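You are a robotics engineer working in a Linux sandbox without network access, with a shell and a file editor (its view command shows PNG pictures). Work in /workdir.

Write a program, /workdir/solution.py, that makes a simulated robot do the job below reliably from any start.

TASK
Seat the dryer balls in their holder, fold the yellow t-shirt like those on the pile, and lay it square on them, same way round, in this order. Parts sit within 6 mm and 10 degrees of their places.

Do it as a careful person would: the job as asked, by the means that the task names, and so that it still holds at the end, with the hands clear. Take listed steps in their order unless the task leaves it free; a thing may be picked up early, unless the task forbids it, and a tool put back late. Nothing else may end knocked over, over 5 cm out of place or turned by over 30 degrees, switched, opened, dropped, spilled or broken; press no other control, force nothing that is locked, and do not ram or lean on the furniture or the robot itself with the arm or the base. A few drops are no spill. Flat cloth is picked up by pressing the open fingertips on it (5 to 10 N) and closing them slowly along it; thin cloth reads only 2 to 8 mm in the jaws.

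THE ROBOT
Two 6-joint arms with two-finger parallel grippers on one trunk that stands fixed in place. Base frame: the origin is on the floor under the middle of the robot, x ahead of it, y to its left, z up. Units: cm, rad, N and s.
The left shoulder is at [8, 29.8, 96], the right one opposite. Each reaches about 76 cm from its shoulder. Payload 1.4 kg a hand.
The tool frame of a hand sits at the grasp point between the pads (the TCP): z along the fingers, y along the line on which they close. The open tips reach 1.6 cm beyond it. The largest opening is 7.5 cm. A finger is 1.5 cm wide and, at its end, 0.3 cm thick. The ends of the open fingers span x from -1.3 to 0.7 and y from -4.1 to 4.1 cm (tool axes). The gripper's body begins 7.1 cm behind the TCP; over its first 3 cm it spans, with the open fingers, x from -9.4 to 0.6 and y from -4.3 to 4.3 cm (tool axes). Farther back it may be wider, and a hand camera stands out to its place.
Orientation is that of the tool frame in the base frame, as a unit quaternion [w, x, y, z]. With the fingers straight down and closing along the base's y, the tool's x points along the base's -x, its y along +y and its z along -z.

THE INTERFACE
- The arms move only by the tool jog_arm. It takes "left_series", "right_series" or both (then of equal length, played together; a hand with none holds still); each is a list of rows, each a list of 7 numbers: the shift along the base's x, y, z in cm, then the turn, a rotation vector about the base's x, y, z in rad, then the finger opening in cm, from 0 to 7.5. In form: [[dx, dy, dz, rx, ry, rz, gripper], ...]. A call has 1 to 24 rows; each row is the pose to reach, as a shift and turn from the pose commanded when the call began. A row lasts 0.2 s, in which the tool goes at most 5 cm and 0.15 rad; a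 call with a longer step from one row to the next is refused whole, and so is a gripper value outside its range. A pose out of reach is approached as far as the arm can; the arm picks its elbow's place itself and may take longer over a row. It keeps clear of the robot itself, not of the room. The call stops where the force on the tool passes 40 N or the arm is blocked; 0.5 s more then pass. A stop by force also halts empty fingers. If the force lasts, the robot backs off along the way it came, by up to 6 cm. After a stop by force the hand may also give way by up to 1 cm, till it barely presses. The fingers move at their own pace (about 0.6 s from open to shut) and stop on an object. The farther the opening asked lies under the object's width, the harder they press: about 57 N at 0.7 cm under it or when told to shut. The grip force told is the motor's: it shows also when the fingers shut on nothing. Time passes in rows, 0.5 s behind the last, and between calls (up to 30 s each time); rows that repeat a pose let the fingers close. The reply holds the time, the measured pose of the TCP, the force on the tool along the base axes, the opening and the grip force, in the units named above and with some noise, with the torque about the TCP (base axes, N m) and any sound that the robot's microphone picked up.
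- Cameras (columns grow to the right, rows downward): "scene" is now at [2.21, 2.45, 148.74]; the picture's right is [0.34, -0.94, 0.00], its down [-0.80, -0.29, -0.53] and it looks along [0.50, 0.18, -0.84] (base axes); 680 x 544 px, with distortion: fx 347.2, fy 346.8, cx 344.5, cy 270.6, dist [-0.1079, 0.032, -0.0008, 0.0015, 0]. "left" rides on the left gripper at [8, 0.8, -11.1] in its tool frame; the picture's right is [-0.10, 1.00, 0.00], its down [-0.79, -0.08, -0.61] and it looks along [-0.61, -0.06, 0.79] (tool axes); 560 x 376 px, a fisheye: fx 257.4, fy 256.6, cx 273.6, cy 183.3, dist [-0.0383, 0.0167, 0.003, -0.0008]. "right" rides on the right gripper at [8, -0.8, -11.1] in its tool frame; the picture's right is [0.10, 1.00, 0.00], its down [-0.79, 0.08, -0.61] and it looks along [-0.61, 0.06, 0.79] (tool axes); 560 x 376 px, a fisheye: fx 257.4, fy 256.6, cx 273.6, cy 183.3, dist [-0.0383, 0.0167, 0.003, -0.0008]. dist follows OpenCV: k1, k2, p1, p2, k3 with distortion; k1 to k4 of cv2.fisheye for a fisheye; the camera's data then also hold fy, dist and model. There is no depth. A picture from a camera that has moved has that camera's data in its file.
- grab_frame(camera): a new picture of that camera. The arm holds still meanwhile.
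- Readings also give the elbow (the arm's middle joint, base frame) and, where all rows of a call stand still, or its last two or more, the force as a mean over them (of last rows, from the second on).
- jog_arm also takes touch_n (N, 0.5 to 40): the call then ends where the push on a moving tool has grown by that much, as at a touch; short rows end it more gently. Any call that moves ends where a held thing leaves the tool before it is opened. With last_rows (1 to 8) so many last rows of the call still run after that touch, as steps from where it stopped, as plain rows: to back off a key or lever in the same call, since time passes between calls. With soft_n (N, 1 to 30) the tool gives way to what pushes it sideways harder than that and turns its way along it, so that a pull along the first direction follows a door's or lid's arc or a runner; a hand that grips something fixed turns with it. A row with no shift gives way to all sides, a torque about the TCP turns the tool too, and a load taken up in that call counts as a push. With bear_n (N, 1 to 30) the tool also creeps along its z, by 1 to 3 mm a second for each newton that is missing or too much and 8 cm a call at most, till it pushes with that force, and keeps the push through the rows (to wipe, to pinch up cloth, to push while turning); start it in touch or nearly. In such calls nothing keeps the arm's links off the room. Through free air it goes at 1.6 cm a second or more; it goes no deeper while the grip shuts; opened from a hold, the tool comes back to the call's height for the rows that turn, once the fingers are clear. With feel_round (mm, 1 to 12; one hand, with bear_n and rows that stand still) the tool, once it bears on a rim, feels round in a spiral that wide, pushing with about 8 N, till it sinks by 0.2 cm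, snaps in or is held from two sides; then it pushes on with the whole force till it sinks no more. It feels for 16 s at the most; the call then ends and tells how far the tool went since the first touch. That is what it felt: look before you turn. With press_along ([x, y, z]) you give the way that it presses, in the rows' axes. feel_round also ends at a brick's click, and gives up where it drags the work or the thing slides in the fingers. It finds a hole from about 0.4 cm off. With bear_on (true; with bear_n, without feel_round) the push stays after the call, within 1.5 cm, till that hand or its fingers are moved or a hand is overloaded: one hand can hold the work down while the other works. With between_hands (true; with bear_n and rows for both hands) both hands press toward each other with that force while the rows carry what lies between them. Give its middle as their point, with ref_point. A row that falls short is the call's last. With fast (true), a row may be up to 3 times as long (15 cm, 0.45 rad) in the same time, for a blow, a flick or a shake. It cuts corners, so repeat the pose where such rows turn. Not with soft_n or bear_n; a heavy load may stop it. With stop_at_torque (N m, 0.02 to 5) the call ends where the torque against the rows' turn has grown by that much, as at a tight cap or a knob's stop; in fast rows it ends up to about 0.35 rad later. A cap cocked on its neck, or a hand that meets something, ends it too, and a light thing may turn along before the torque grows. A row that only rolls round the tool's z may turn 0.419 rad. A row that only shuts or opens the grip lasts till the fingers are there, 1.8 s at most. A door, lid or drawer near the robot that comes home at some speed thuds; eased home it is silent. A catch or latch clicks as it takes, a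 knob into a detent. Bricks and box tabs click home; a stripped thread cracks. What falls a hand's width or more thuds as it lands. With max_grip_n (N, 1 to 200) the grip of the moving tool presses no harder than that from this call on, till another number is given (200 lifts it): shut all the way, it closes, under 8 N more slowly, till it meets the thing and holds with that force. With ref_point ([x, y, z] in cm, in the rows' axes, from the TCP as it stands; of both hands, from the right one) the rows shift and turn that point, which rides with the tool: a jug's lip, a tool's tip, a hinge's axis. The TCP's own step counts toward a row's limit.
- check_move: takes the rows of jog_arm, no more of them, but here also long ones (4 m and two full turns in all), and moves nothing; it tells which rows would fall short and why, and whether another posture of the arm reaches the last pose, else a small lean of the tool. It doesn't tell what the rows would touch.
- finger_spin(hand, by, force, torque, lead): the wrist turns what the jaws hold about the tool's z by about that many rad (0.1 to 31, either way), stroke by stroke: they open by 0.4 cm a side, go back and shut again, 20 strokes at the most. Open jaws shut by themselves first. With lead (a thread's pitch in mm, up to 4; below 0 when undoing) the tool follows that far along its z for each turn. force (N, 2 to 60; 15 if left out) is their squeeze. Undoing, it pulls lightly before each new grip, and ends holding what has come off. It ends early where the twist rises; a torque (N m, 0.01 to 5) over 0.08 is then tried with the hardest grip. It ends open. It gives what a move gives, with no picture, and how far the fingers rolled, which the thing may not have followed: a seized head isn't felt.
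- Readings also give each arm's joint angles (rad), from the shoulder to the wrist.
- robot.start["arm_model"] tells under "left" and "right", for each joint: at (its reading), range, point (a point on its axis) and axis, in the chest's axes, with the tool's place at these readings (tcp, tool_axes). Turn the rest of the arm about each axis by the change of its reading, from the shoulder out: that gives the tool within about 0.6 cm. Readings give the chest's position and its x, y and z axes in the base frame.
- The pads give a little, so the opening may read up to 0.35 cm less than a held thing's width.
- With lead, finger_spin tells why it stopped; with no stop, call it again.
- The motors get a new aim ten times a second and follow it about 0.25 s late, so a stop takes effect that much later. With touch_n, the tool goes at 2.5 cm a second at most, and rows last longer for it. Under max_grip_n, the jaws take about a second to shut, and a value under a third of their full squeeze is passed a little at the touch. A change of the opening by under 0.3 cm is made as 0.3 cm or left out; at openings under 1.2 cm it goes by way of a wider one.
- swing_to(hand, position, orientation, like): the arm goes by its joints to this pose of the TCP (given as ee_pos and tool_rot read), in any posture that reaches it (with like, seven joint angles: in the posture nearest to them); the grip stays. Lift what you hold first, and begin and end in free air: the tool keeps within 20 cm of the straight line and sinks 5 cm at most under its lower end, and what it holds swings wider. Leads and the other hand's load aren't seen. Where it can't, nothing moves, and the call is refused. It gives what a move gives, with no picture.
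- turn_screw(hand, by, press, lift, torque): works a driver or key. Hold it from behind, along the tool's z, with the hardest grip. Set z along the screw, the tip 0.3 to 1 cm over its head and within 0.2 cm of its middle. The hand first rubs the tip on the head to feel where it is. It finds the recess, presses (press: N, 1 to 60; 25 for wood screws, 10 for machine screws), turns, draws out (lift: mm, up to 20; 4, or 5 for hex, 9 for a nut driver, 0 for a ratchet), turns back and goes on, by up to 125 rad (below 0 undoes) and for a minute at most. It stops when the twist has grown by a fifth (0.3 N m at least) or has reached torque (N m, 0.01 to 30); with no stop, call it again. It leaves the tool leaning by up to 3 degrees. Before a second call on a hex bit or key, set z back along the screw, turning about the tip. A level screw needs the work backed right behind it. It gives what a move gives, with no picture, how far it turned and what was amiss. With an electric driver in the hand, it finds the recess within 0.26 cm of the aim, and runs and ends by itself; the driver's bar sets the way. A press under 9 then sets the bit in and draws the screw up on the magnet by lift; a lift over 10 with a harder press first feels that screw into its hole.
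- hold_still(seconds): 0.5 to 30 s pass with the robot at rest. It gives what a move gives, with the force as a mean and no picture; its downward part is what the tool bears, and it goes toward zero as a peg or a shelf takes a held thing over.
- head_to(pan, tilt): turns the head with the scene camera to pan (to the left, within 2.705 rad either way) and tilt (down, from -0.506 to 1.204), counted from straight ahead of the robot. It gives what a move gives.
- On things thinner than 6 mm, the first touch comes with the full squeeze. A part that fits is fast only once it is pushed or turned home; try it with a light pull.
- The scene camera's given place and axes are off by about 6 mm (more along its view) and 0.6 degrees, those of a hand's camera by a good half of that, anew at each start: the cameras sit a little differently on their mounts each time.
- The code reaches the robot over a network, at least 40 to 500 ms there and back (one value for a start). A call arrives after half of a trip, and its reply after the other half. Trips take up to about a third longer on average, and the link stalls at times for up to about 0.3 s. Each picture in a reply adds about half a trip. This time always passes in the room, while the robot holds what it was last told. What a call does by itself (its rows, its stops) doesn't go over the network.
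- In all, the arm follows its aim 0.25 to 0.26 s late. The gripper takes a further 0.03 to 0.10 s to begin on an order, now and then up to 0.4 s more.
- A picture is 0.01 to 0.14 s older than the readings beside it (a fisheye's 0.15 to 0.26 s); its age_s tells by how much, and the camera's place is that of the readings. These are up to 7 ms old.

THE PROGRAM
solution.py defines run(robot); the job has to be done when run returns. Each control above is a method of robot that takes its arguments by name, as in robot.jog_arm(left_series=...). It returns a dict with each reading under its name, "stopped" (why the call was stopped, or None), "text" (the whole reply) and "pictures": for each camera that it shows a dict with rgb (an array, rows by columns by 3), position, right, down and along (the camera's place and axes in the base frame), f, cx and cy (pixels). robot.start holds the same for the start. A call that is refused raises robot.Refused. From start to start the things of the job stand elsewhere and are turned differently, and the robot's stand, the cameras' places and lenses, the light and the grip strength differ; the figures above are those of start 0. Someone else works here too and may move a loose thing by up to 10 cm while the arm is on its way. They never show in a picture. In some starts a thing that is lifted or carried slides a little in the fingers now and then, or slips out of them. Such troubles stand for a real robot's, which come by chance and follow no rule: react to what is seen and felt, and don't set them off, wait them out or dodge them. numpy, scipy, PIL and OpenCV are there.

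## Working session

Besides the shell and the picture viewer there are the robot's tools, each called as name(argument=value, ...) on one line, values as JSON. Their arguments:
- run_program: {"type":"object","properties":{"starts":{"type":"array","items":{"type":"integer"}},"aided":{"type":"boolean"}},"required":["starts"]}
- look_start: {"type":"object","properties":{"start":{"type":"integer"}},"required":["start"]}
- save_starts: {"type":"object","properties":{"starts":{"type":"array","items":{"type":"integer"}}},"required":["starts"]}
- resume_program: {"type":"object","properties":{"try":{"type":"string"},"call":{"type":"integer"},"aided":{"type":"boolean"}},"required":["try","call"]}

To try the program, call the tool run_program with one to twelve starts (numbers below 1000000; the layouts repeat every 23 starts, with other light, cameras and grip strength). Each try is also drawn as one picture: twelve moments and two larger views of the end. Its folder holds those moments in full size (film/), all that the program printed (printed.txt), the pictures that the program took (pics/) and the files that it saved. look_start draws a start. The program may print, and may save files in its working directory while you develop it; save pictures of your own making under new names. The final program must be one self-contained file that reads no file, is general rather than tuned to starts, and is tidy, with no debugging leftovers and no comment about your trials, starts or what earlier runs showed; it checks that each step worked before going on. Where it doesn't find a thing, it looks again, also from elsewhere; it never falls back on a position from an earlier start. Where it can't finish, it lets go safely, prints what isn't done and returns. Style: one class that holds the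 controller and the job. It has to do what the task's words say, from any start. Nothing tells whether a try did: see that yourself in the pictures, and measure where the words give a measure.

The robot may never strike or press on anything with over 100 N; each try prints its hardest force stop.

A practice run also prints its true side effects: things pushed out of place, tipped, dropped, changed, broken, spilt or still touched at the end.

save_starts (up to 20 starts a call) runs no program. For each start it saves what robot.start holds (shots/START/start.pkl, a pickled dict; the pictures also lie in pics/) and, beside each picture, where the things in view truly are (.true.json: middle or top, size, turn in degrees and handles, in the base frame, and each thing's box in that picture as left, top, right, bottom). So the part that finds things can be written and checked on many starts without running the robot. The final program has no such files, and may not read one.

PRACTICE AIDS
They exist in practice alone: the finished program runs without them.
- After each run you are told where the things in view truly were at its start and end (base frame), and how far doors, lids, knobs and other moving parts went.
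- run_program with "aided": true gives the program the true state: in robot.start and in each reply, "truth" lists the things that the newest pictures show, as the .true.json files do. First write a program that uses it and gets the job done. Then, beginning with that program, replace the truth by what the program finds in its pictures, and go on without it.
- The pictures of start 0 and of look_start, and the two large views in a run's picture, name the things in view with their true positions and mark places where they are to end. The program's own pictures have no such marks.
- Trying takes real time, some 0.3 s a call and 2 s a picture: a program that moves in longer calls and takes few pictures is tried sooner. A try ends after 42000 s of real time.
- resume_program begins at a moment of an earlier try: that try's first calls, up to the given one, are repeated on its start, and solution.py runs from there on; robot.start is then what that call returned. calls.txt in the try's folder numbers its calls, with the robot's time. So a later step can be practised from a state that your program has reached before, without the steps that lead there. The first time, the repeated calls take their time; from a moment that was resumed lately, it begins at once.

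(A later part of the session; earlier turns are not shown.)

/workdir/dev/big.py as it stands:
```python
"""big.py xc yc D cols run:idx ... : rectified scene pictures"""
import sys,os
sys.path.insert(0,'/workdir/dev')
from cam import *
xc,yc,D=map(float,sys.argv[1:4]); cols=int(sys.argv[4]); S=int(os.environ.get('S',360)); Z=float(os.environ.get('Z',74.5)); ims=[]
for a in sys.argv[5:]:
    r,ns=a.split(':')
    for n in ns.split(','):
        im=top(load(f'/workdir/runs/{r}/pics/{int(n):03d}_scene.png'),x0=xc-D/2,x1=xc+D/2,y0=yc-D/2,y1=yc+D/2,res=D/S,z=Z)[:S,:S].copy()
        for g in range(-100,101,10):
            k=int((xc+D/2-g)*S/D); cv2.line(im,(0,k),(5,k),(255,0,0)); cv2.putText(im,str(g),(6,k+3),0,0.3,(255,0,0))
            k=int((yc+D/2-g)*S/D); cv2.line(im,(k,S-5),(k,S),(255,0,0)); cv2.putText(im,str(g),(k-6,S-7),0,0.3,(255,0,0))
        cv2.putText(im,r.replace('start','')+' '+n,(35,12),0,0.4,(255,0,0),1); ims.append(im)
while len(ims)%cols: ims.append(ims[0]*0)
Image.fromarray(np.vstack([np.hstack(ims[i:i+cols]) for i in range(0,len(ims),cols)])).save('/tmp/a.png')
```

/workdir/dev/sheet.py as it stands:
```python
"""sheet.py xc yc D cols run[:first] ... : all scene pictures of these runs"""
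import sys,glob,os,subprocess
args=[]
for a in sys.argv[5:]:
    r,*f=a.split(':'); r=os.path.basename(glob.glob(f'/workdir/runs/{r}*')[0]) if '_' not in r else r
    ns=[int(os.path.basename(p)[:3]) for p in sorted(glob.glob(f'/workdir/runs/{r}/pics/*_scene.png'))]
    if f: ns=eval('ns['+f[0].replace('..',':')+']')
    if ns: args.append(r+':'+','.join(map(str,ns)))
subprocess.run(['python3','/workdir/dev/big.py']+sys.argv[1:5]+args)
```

View /tmp/b.png

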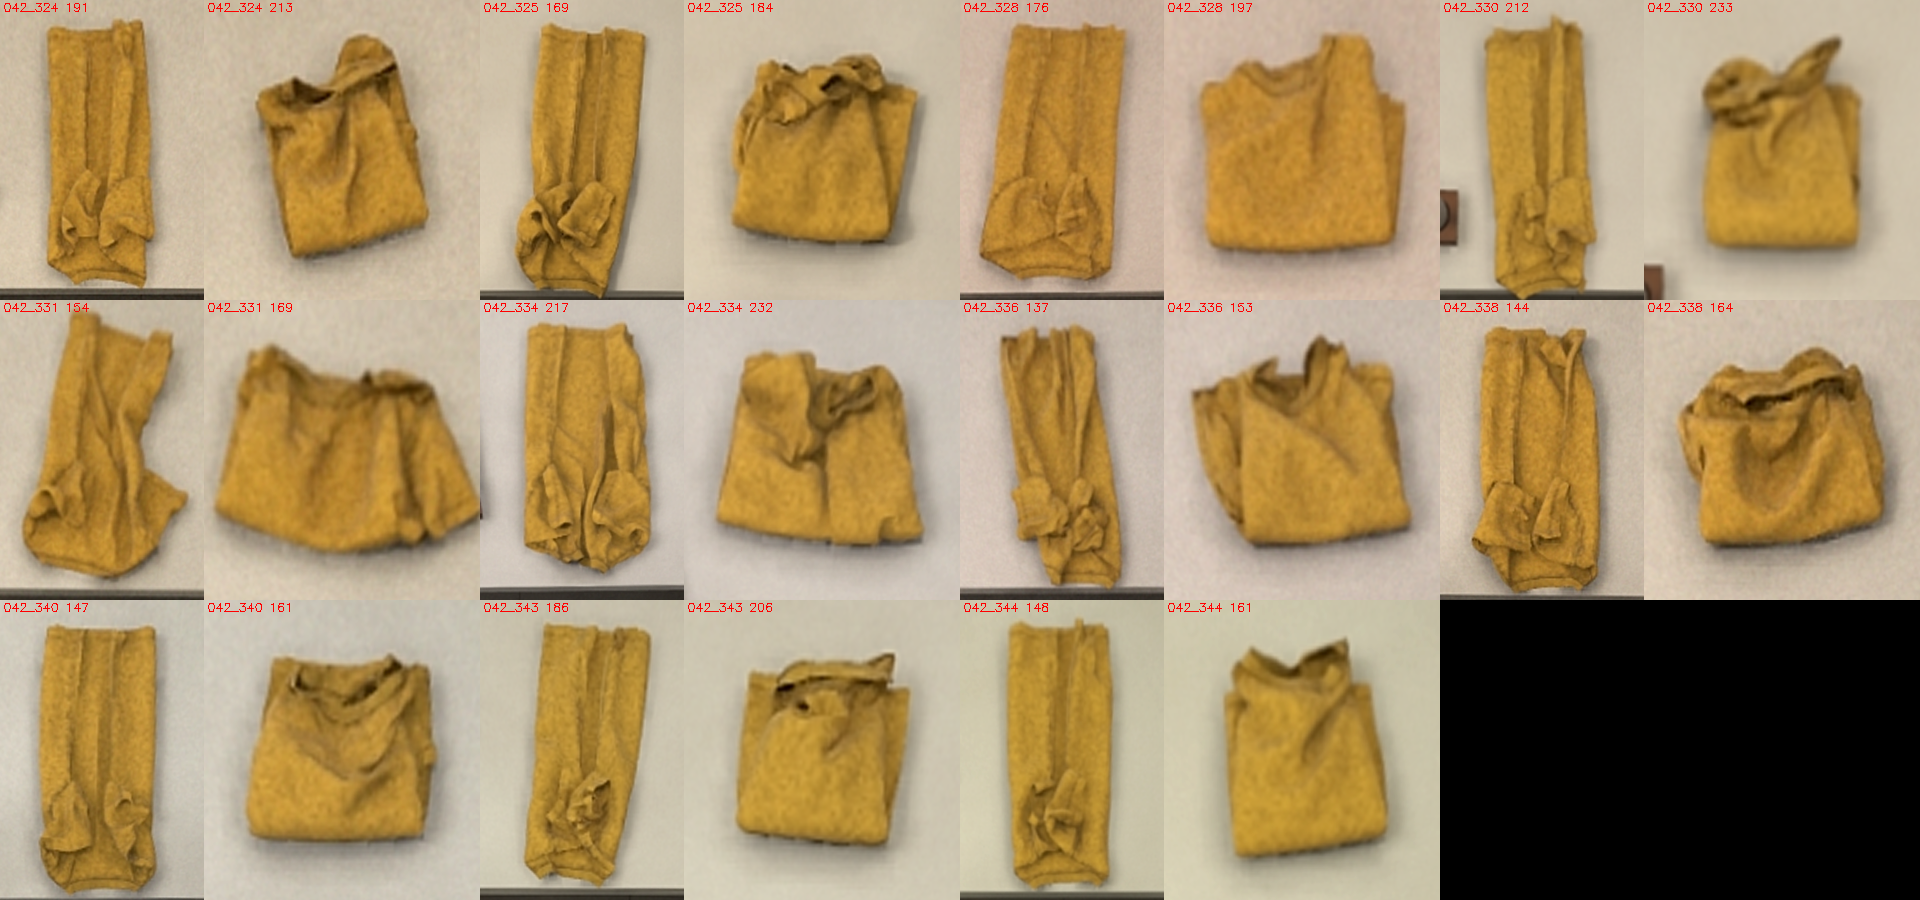

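View /tmp/a.png

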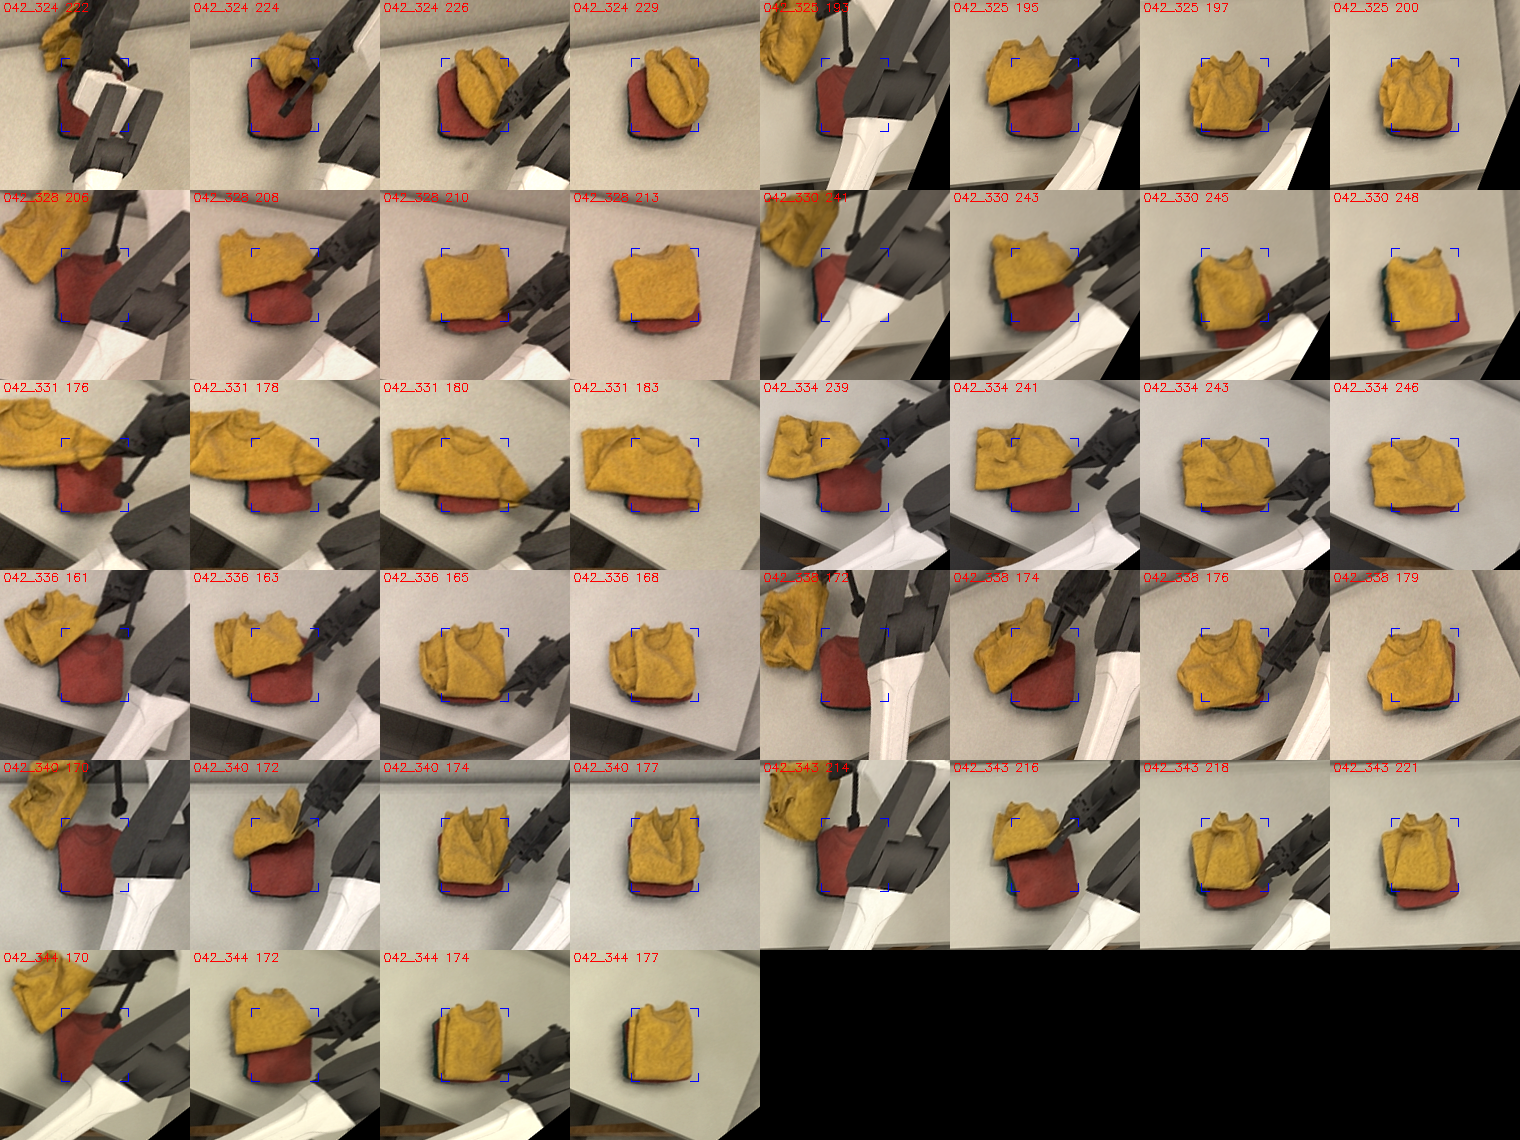

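```bash
cd /workdir; ls runs | tr '\n' ' '; for r in runs/0{19,20,21,22,23,24}_*; do echo "== $r"; grep -E 'DRAG|CARRY|RESULT|packet|STACK' $r/log.txt | cut -c1-140 | tail -8; done; tail -n 30 dev/sim/y{1,2,3,4}.py | cut -c1-260
```

```text
002_start1 004_start7 005_start7 006_start0 006_start1 006_start10 006_start11 006_start12 006_start2 006_start3 006_start4 006_start5 006_start6 006_start8 006_start9 007_start103 007_start11 007_start126 007_start34 007_start57 007_start80 008_start103 008_start11 008_start126 008_start34 008_start57 008_start80 009_start30 009_start36 009_start37 009_start38 009_start39 009_start40 009_start41 009_start42 009_start43 009_start44 009_start45 010_start57 011_start57 012_start11 013_start103 013_start11 013_start126 013_start34 013_start57 013_start80 014_start108 014_start131 014_start16 014_start39 014_start62 014_start85 015_start108 015_start131 015_start16 015_start39 015_start62 015_start85 016_start108 016_start131 016_start16 016_start39 016_start62 016_start85 017_start85 018_start85 019_start85 020_start85 021_start85 022_start85 023_start85 024_start85 025_start232 025_start233 025_start237 025_start240 025_start246 025_start249 026_start85 027_start85 028_start85 029_start85 030_start253 030_start254 030_start255 030_start257 030_start258 030_start261 030_start262 030_start263 030_start265 030_start268 030_start269 030_start273 031_start0 031_start1 031_start10 031_start11 031_start2 031_start3 031_start4 031_start5 031_start6 031_start7 031_start8 031_start9 032_start2 032_start3 032_start4 033_start276 033_start280 033_start282 033_start284 033_start285 033_start286 033_start288 033_start289 033_start290 033_start292 033_start295 033_start297 034_start85 035_start85 036_start85 037_start85 038_start85 039_start0 039_start1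 039_start2 039_start3 039_start4 039_start5 039_start6 039_start7 040_start85 041_start299 041_start300 041_start302 041_start303 041_start304 041_start306 041_start310 041_start312 041_start314 041_start316 041_start318 041_start319 042_start324 042_start325 042_start328 042_start330 042_start331 042_start332 042_start334 042_start336 042_start338 042_start340 042_start343 042_start344 == runs/019_start85
== runs/020_start85
  packet [50.2 -4.6] 5.0 22.2 19.3
== runs/021_start85
  packet [50.2 -4.6] 5.0 22.2 19.3
== runs/022_start85
  packet [50.2 -4.5] 6.0 22.2 19.3
== runs/023_start85
== runs/024_start85
==> dev/sim/y1.py <==
from common import *
def side2(c,s,grip,end,hem=5.3,ln=0,hk=0.9,wd=3.5,da=0,lnh=0,zc=2.3):
    a,b=near(c,grip[0],grip[1]*s); b*=s; a2,b2=near(c,1.1,12.3*s); b2*=s
    c.pinch({'c':((a,s*b),37*s),'h':((a2,s*b2),105*s)},wd); ts=(35,80,130); K=(0.2,0.5,0.8,1)
    c.move({'c':[((a+da*t,s*q,z),lean(ln*t,90*s)) for (q,z),t in zip(arc(b,end,ts,hk)+[(end,zc)],K)],'h':[((a2-0.5,s*q,z),lean(lnh*t,90*s)) for (q,z),t in zip(arc(b2,hem,ts)+[(hem,1.5)],K)]},16); return c.release()
V=[('cuff',((26.3,19.3),-1.0),{}),('cuff ln20 hk.7',((26.3,19.3),-1.0),dict(ln=20,hk=0.7)),('cuff top',((28,20.3),-2.0),dict(hk=0.7)),('upper',((30,16),2),{}),('cuff low',((23.5,18.2),0),dict(hk=0.7)),('cuff da1',((26.3,19.3),-1.0),dict(hk=0.7,da=1.2,hem=5))]
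def f(e,v):
    n,a,k=V[v]; c=new(e)
    for s in (1,-1): side2(c,s,*a,**k)
    pickle.dump(c,open(f'/tmp/sim_y1_{e}_{v}.pkl','wb'))
    return c.draw(D=44,text=n+'\n'+wtext(c))
if __name__=='__main__':
    r=par(f,[(e,v) for e in range(4) for v in range(len(V))]); n=len(V); sheet([r[i:i+n] for i in range(0,len(r),n)])

==> dev/sim/y2.py <==
from common import *
def side2(c,s,grip=(26.3,19.3),end=0.3,hem=6.2,ln=0,hk=0.65,wd=3.2,da=0,lnh=0,zc=2.3,hh=0.8,hb=11.7,ha=105):
    a,b=near(c,grip[0],grip[1]*s); b*=s; a2,b2=near(c,1.1,hb*s); b2*=s; a2=1.1+near(c,0,hb*s)[0]; b2=s*near(c,0,13.6*s)[1]-13.6+hb
    c.pinch({'c':((a,s*b),37*s),'h':((a2,s*b2),ha*s)},wd); ts=(35,80,130); K=(0.2,0.5,0.8,1)
    c.move({'c':[((a+da*t,s*q,z),lean(ln*t,90*s)) for (q,z),t in zip(arc(b,end,ts,hk)+[(end,zc)],K)],'h':[((a2-0.3,s*q,z),lean(lnh*t,90*s)) for (q,z),t in zip(arc(b2,hem,ts,hh)+[(hem,1.5)],K)]},16); return c.release()
def mk(e,**k):
    c=new(e)
    for s in (1,-1): side2(c,s,**k)
    return c
V=[{},dict(hem=7,end=1),dict(hem=7,end=1,lnh=20),dict(hem=6.5,ha=135),dict(hem=6.5,ha=65),dict(hem=6.2,hb=12.5,grip=(27.5,19.8),end=-0.5)]
def f(e,v):
    c=mk(e,**V[v]); pickle.dump(c,open(f'/tmp/sim_y2_{e}_{v}.pkl','wb'))
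    return c.draw(D=44,text=str(V[v])+'\n'+wtext(c))
if __name__=='__main__':
    r=par(f,[(e,v) for e in range(4) for v in range(len(V))]); n=len(V); sheet([r[i:i+n] for i in range(0,len(r),n)])

==> dev/sim/y3.py <==
from common import *
V=[dict(ang=0,d=1.0,b=5.8,inw=28,fw=25),dict(ang=90,d=1.1,b=5.5),dict(ang=-45,d=1.7,b=5.8),dict(ang=-60,d=1.5,b=5.6),dict(ang=-45,d=1.7,b=5.8,taut=1.2),dict(ang=-45,d=1.7,b=5.8,fw=-15),dict(ang=45,d=1.5,b=5.8)]
def f(e,v):
    c=pickle.load(open(f'/tmp/sim_y2_{e}_0.pkl','rb')); shoulders(c,**{**dict(hk=0.6,inw=0,fw=10),**V[v]})
    return c.draw(D=30,text=str(list(V[v].values()))+'\n'+ptext(c))
if __name__=='__main__':
    r=par(f,[(e,v) for e in range(4) for v in range(len(V))]); n=len(V); sheet([r[i:i+n] for i in range(0,len(r),n)])

==> dev/sim/y4.py <==
from y2 import *
def f(e,v):
    c=cached(f'one{e}',lambda:side2(new(e),1))
    if v==0: press(c,0,(19,5.5),0); c.move({0:[(19,13.5,0)]},6); t='slide one hand a19'
    if v==1: press(c,0,(22,5),0); c.move({0:[(22,13,0)]},6); t='slide one hand a22'
    if v==2: press(c,0,(8,6),0); press(c,1,(29,5),0); c.move({0:[(8,14,0)],1:[(29,13,0)]},6); t='two'
    if v>2:
        c=pickle.load(open(f'/tmp/sim_y2_{e}_0.pkl','rb')); c.x[:,:2]=-c.x[:,:2]+(65,0); c.key=c.key[:0]; c.edge=33; c.run(1.0)
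        if v==3: return c.draw(D=50,text='over')
        x=(0,0,0,0,47,53)[v]; press(c,0,(x,0),90); c.move({0:[(x+8,0,0)]},6); t=f'push {x}'
    c.release(); return c.draw(D=50,text=t)
if __name__=='__main__':
    n=6; r=par(f,[(e,v) for e in range(4) for v in range(n)]); sheet([r[i:i+n] for i in range(0,len(r),n)])
```

```bash
cd /workdir; Z=78 S=230 python3 dev/sheet.py 50 -30 70 8 020_start85:-8.. 021_start85:-8.. 022_start85:-8.. 023_start85:-8.. 024_start85:-8..; for r in 020 021 022 023 024; do echo == $r; tail -12 runs/${r}_start85/log.txt | cut -c1-170; done; ls dev/*.py | tr '\n' ' '
```

```text
== 020
  frame [68.  -3.5] -177 W 19.9 L 37.0 fill 0.96
  edges [(2, -9.6, 7.6), (10, -10.1, 10.2), (18, -9.7, 9.4), (26, -9.3, 8.8), (32, -9.2, 8.1)]
left 34.66820824999048 28.974808248071398 16.656559516302615
right 35.89541744575854 28.974808248071398 17.883768712070676
  style [(-80, 28), (80, 36)] gap 18.3
  closed left 199.6 [34.8  0.7 74.7] want [33.6  1.8] [-1.3, 0.7, 7.1] 0.24
  closed right 199.6 [36.6 -9.2 75.8] want [ 33.8 -10.6] [-0.9, -2.5, 12.4] 0.48
  held [(array([24.8,  1.2, 81.7]), 0.24, [0.7, -0.8, 0.1]), (array([ 25.1, -11.1,  81.9]), 0.44, [1.4, 1.3, -0.7])]
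LOOK pulled 201.3 110 area 415 {'centre': [38.1, -4.8, 75.7], 'top_z': 82.4, 'own_corners': [[56.8, 2.0, 75.5], [53.7, -7.1, 75.3], [32.9, -7.5, 76.4], [29.0, -6.4, 77.3]
  hem 11.446906199920557 10.963159514383534
LOOK half 211.2 246 area 354 {'centre': [49.8, -4.2, 75.1], 'top_z': 77.4, 'own_corners': [[57.0, 3.3, 75.0], [53.6, -6.9, 75.2], [50.2, -5.0, 74.4], [52.1, -5.9, 75.4]],
  packet [50.2 -4.6] 5.0 22.2 19.3
== 021
    [('red ', [47.6, -49.7, 77.0], -115.0), ('teal', [47.5, -50.7, 75.0], -118.0)]
  held [(array([ 65.4, -46.5,  90.6]), 0.4, [-1.1, 0.5, 0.1])]
LOOK drag 225.5 192 area 392 {'centre': [63.9, -41.5, 79.1], 'top_z': 90.5, 'own_corners': [[65.7, -33.3, 74.9], [68.9, -41.7, 77.5], [64.8, -43.5, 77.9], [66.9, -41.5, 7
    [('red ', [47.6, -49.7, 77.0], -115.0), ('teal', [47.5, -50.7, 75.0], -118.0)]
  held [(array([ 60.5, -51.1,  90.3]), 0.38, [3.7, -1.0, -0.3])]
LOOK drag 227.5 237 area 304 {'centre': [61.6, -45.2, 79.0], 'top_z': 90.2, 'own_corners': [[67.2, -38.6, 74.9], [65.8, -47.7, 77.4], [61.4, -47.4, 77.5], [64.3, -46.3, 7
    [('red ', [47.6, -49.7, 77.0], -115.0), ('teal', [47.5, -50.7, 75.0], -118.0)]
  held [(array([ 45.2, -51. ,  85.8]), 0.34, [1.1, 0.6, 0.2])]
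LOOK drag 230.2 303 area 254 {'centre': [53.6, -46.0, 79.1], 'top_z': 86.7, 'own_corners': [[63.6, -44.7, 74.9], [55.6, -50.4, 79.2], [53.5, -46.4, 79.1], [55.5, -48.6, 8
    [('red ', [47.6, -49.7, 77.0], -115.0), ('teal', [47.5, -50.7, 75.0], -118.0)]
LOOK drag 235.7 391 area 376 {'centre': [48.9, -47.3, 78.6], 'top_z': 81.3, 'own_corners': [[59.9, -45.4, 76.8], [50.7, -51.5, 78.9], [48.8, -47.8, 78.5], [50.6, -49.8, 7
    [('red ', [47.6, -49.7, 77.0], -115.0), ('teal', [47.5, -50.7, 75.0], -118.0)]
== 022
    [('red ', [47.6, -49.7, 77.0], -115.0), ('teal', [47.5, -50.7, 75.0], -118.0)]
  held [(array([ 65.4, -46.6,  94.7]), 0.4, [-1.1, 0.4, 0.0])]
LOOK drag 225.7 182 area 333 {'centre': [65.1, -43.8, 81.6], 'top_z': 94.3, 'own_corners': [[68.3, -38.3, 74.9], [69.5, -43.5, 81.0], [66.0, -45.5, 81.2], [68.0, -42.5, 8
    [('red ', [47.6, -49.7, 77.0], -115.0), ('teal', [47.5, -50.7, 75.0], -118.0)]
  held [(array([ 60.4, -51.3,  94. ]), 0.38, [-2.3, 1.1, -1.7])]
LOOK drag 227.6 222 area 244 {'centre': [61.9, -47.6, 81.2], 'top_z': 93.8, 'own_corners': [[68.1, -44.0, 74.9], [65.8, -49.6, 80.6], [61.9, -49.5, 80.6], [65.1, -48.0, 8
    [('red ', [47.6, -49.7, 77.0], -115.0), ('teal', [47.5, -50.7, 75.0], -118.0)]
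  held [(array([ 45.2, -51.1,  89.7]), 0.36, [0.7, 0.8, -0.3])]
LOOK drag 230.3 268 area 190 {'centre': [52.5, -47.6, 80.8], 'top_z': 90.5, 'own_corners': [[62.1, -48.0, 75.1], [54.0, -52.0, 80.7], [52.0, -48.4, 80.5], [54.6, -50.5, 8
    [('red ', [47.6, -49.7, 77.0], -115.0), ('teal', [47.5, -50.7, 75.0], -118.0)]
LOOK drag 236.0 330 area 368 {'centre': [49.2, -48.2, 79.0], 'top_z': 81.7, 'own_corners': [[60.0, -47.7, 77.3], [50.8, -52.3, 80.2], [49.0, -49.1, 78.5], [51.2, -50.9, 8
    [('red ', [47.6, -49.7, 77.0], -115.0), ('teal', [47.5, -50.7, 75.0], -118.0)]
== 023
LOOK x 235.9 2 area 376 {'centre': [48.9, -47.3, 78.6], 'top_z': 81.3, 'own_corners': [[59.9, -45.4, 76.8], [50.7, -51.5, 78.9], [48.8, -47.8, 78.5], [50.6, -49.8, 79.7]]
    [('red ', [47.6, -49.7, 77.0], -115.0), ('teal', [47.5, -50.7, 75.0], -118.0)]
  pressed [ 50.6 -46.6  79.9] [-0.5, 0.9, -0.3] 7.5
  slid [ 49.  -48.6  79.3] [0.3, 0.3, 0.3]
LOOK x 245.9 103 area 377 {'centre': [48.9, -47.4, 78.6], 'top_z': 81.3, 'own_corners': [[60.0, -45.3, 76.8], [50.7, -51.6, 78.9], [48.8, -47.8, 78.5], [50.7, -50.0, 79.5
    [('red ', [47.6, -49.8, 77.0], -115.0), ('teal', [47.5, -50.7, 75.0], -118.0)]
== 024
LOOK x 235.9 2 area 376 {'centre': [48.9, -47.3, 78.6], 'top_z': 81.3, 'own_corners': [[59.9, -45.4, 76.8], [50.7, -51.5, 78.9], [48.8, -47.8, 78.5], [50.6, -49.8, 79.7]]
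    [('red ', [47.6, -49.7, 77.0], -115.0), ('teal', [47.5, -50.7, 75.0], -118.0)]
  pressed [ 50.5 -46.7  78.7] [0.7, -0.1, 4.7] 7.48
  slid [ 50.  -48.   78.8] [5.3, 1.2, 3.6]
LOOK x 245.9 132 area 378 {'centre': [48.9, -47.4, 78.6], 'top_z': 81.2, 'own_corners': [[60.0, -45.2, 76.8], [50.7, -51.7, 78.9], [48.7, -47.8, 78.5], [50.8, -50.1, 79.4
    [('red ', [47.6, -49.8, 77.0], -115.0), ('teal', [47.5, -50.7, 75.0], -118.0)]
dev/base.py dev/big.py dev/cam.py dev/core.py dev/data.py dev/e1.py dev/e10.py dev/e11.py dev/e12.py dev/e13.py dev/e14.py dev/e15.py dev/e16.py dev/e17.py dev/e2.py dev/e3.py dev/e4.py dev/e5.py dev/e6.py dev/e7.py dev/e8.py dev/e9.py dev/ed.py dev/ends.py dev/f1.py dev/flats.py dev/k1.py dev/k2.py dev/k3.py dev/lanes.py dev/layouts.py dev/lib.py dev/m4.py dev/mock.py dev/mock2.py dev/packs.py dev/pinches.py dev/pk.py dev/probe.py dev/probe2.py dev/probe3.py dev/probe4.py dev/probe5.py dev/probe6.py dev/roll.py dev/shadow.py dev/sheet.py dev/stage.py dev/t1.py dev/t2.py dev/t3.py dev/t4.py dev/t5.py dev/tops.py dev/tv.py 
```

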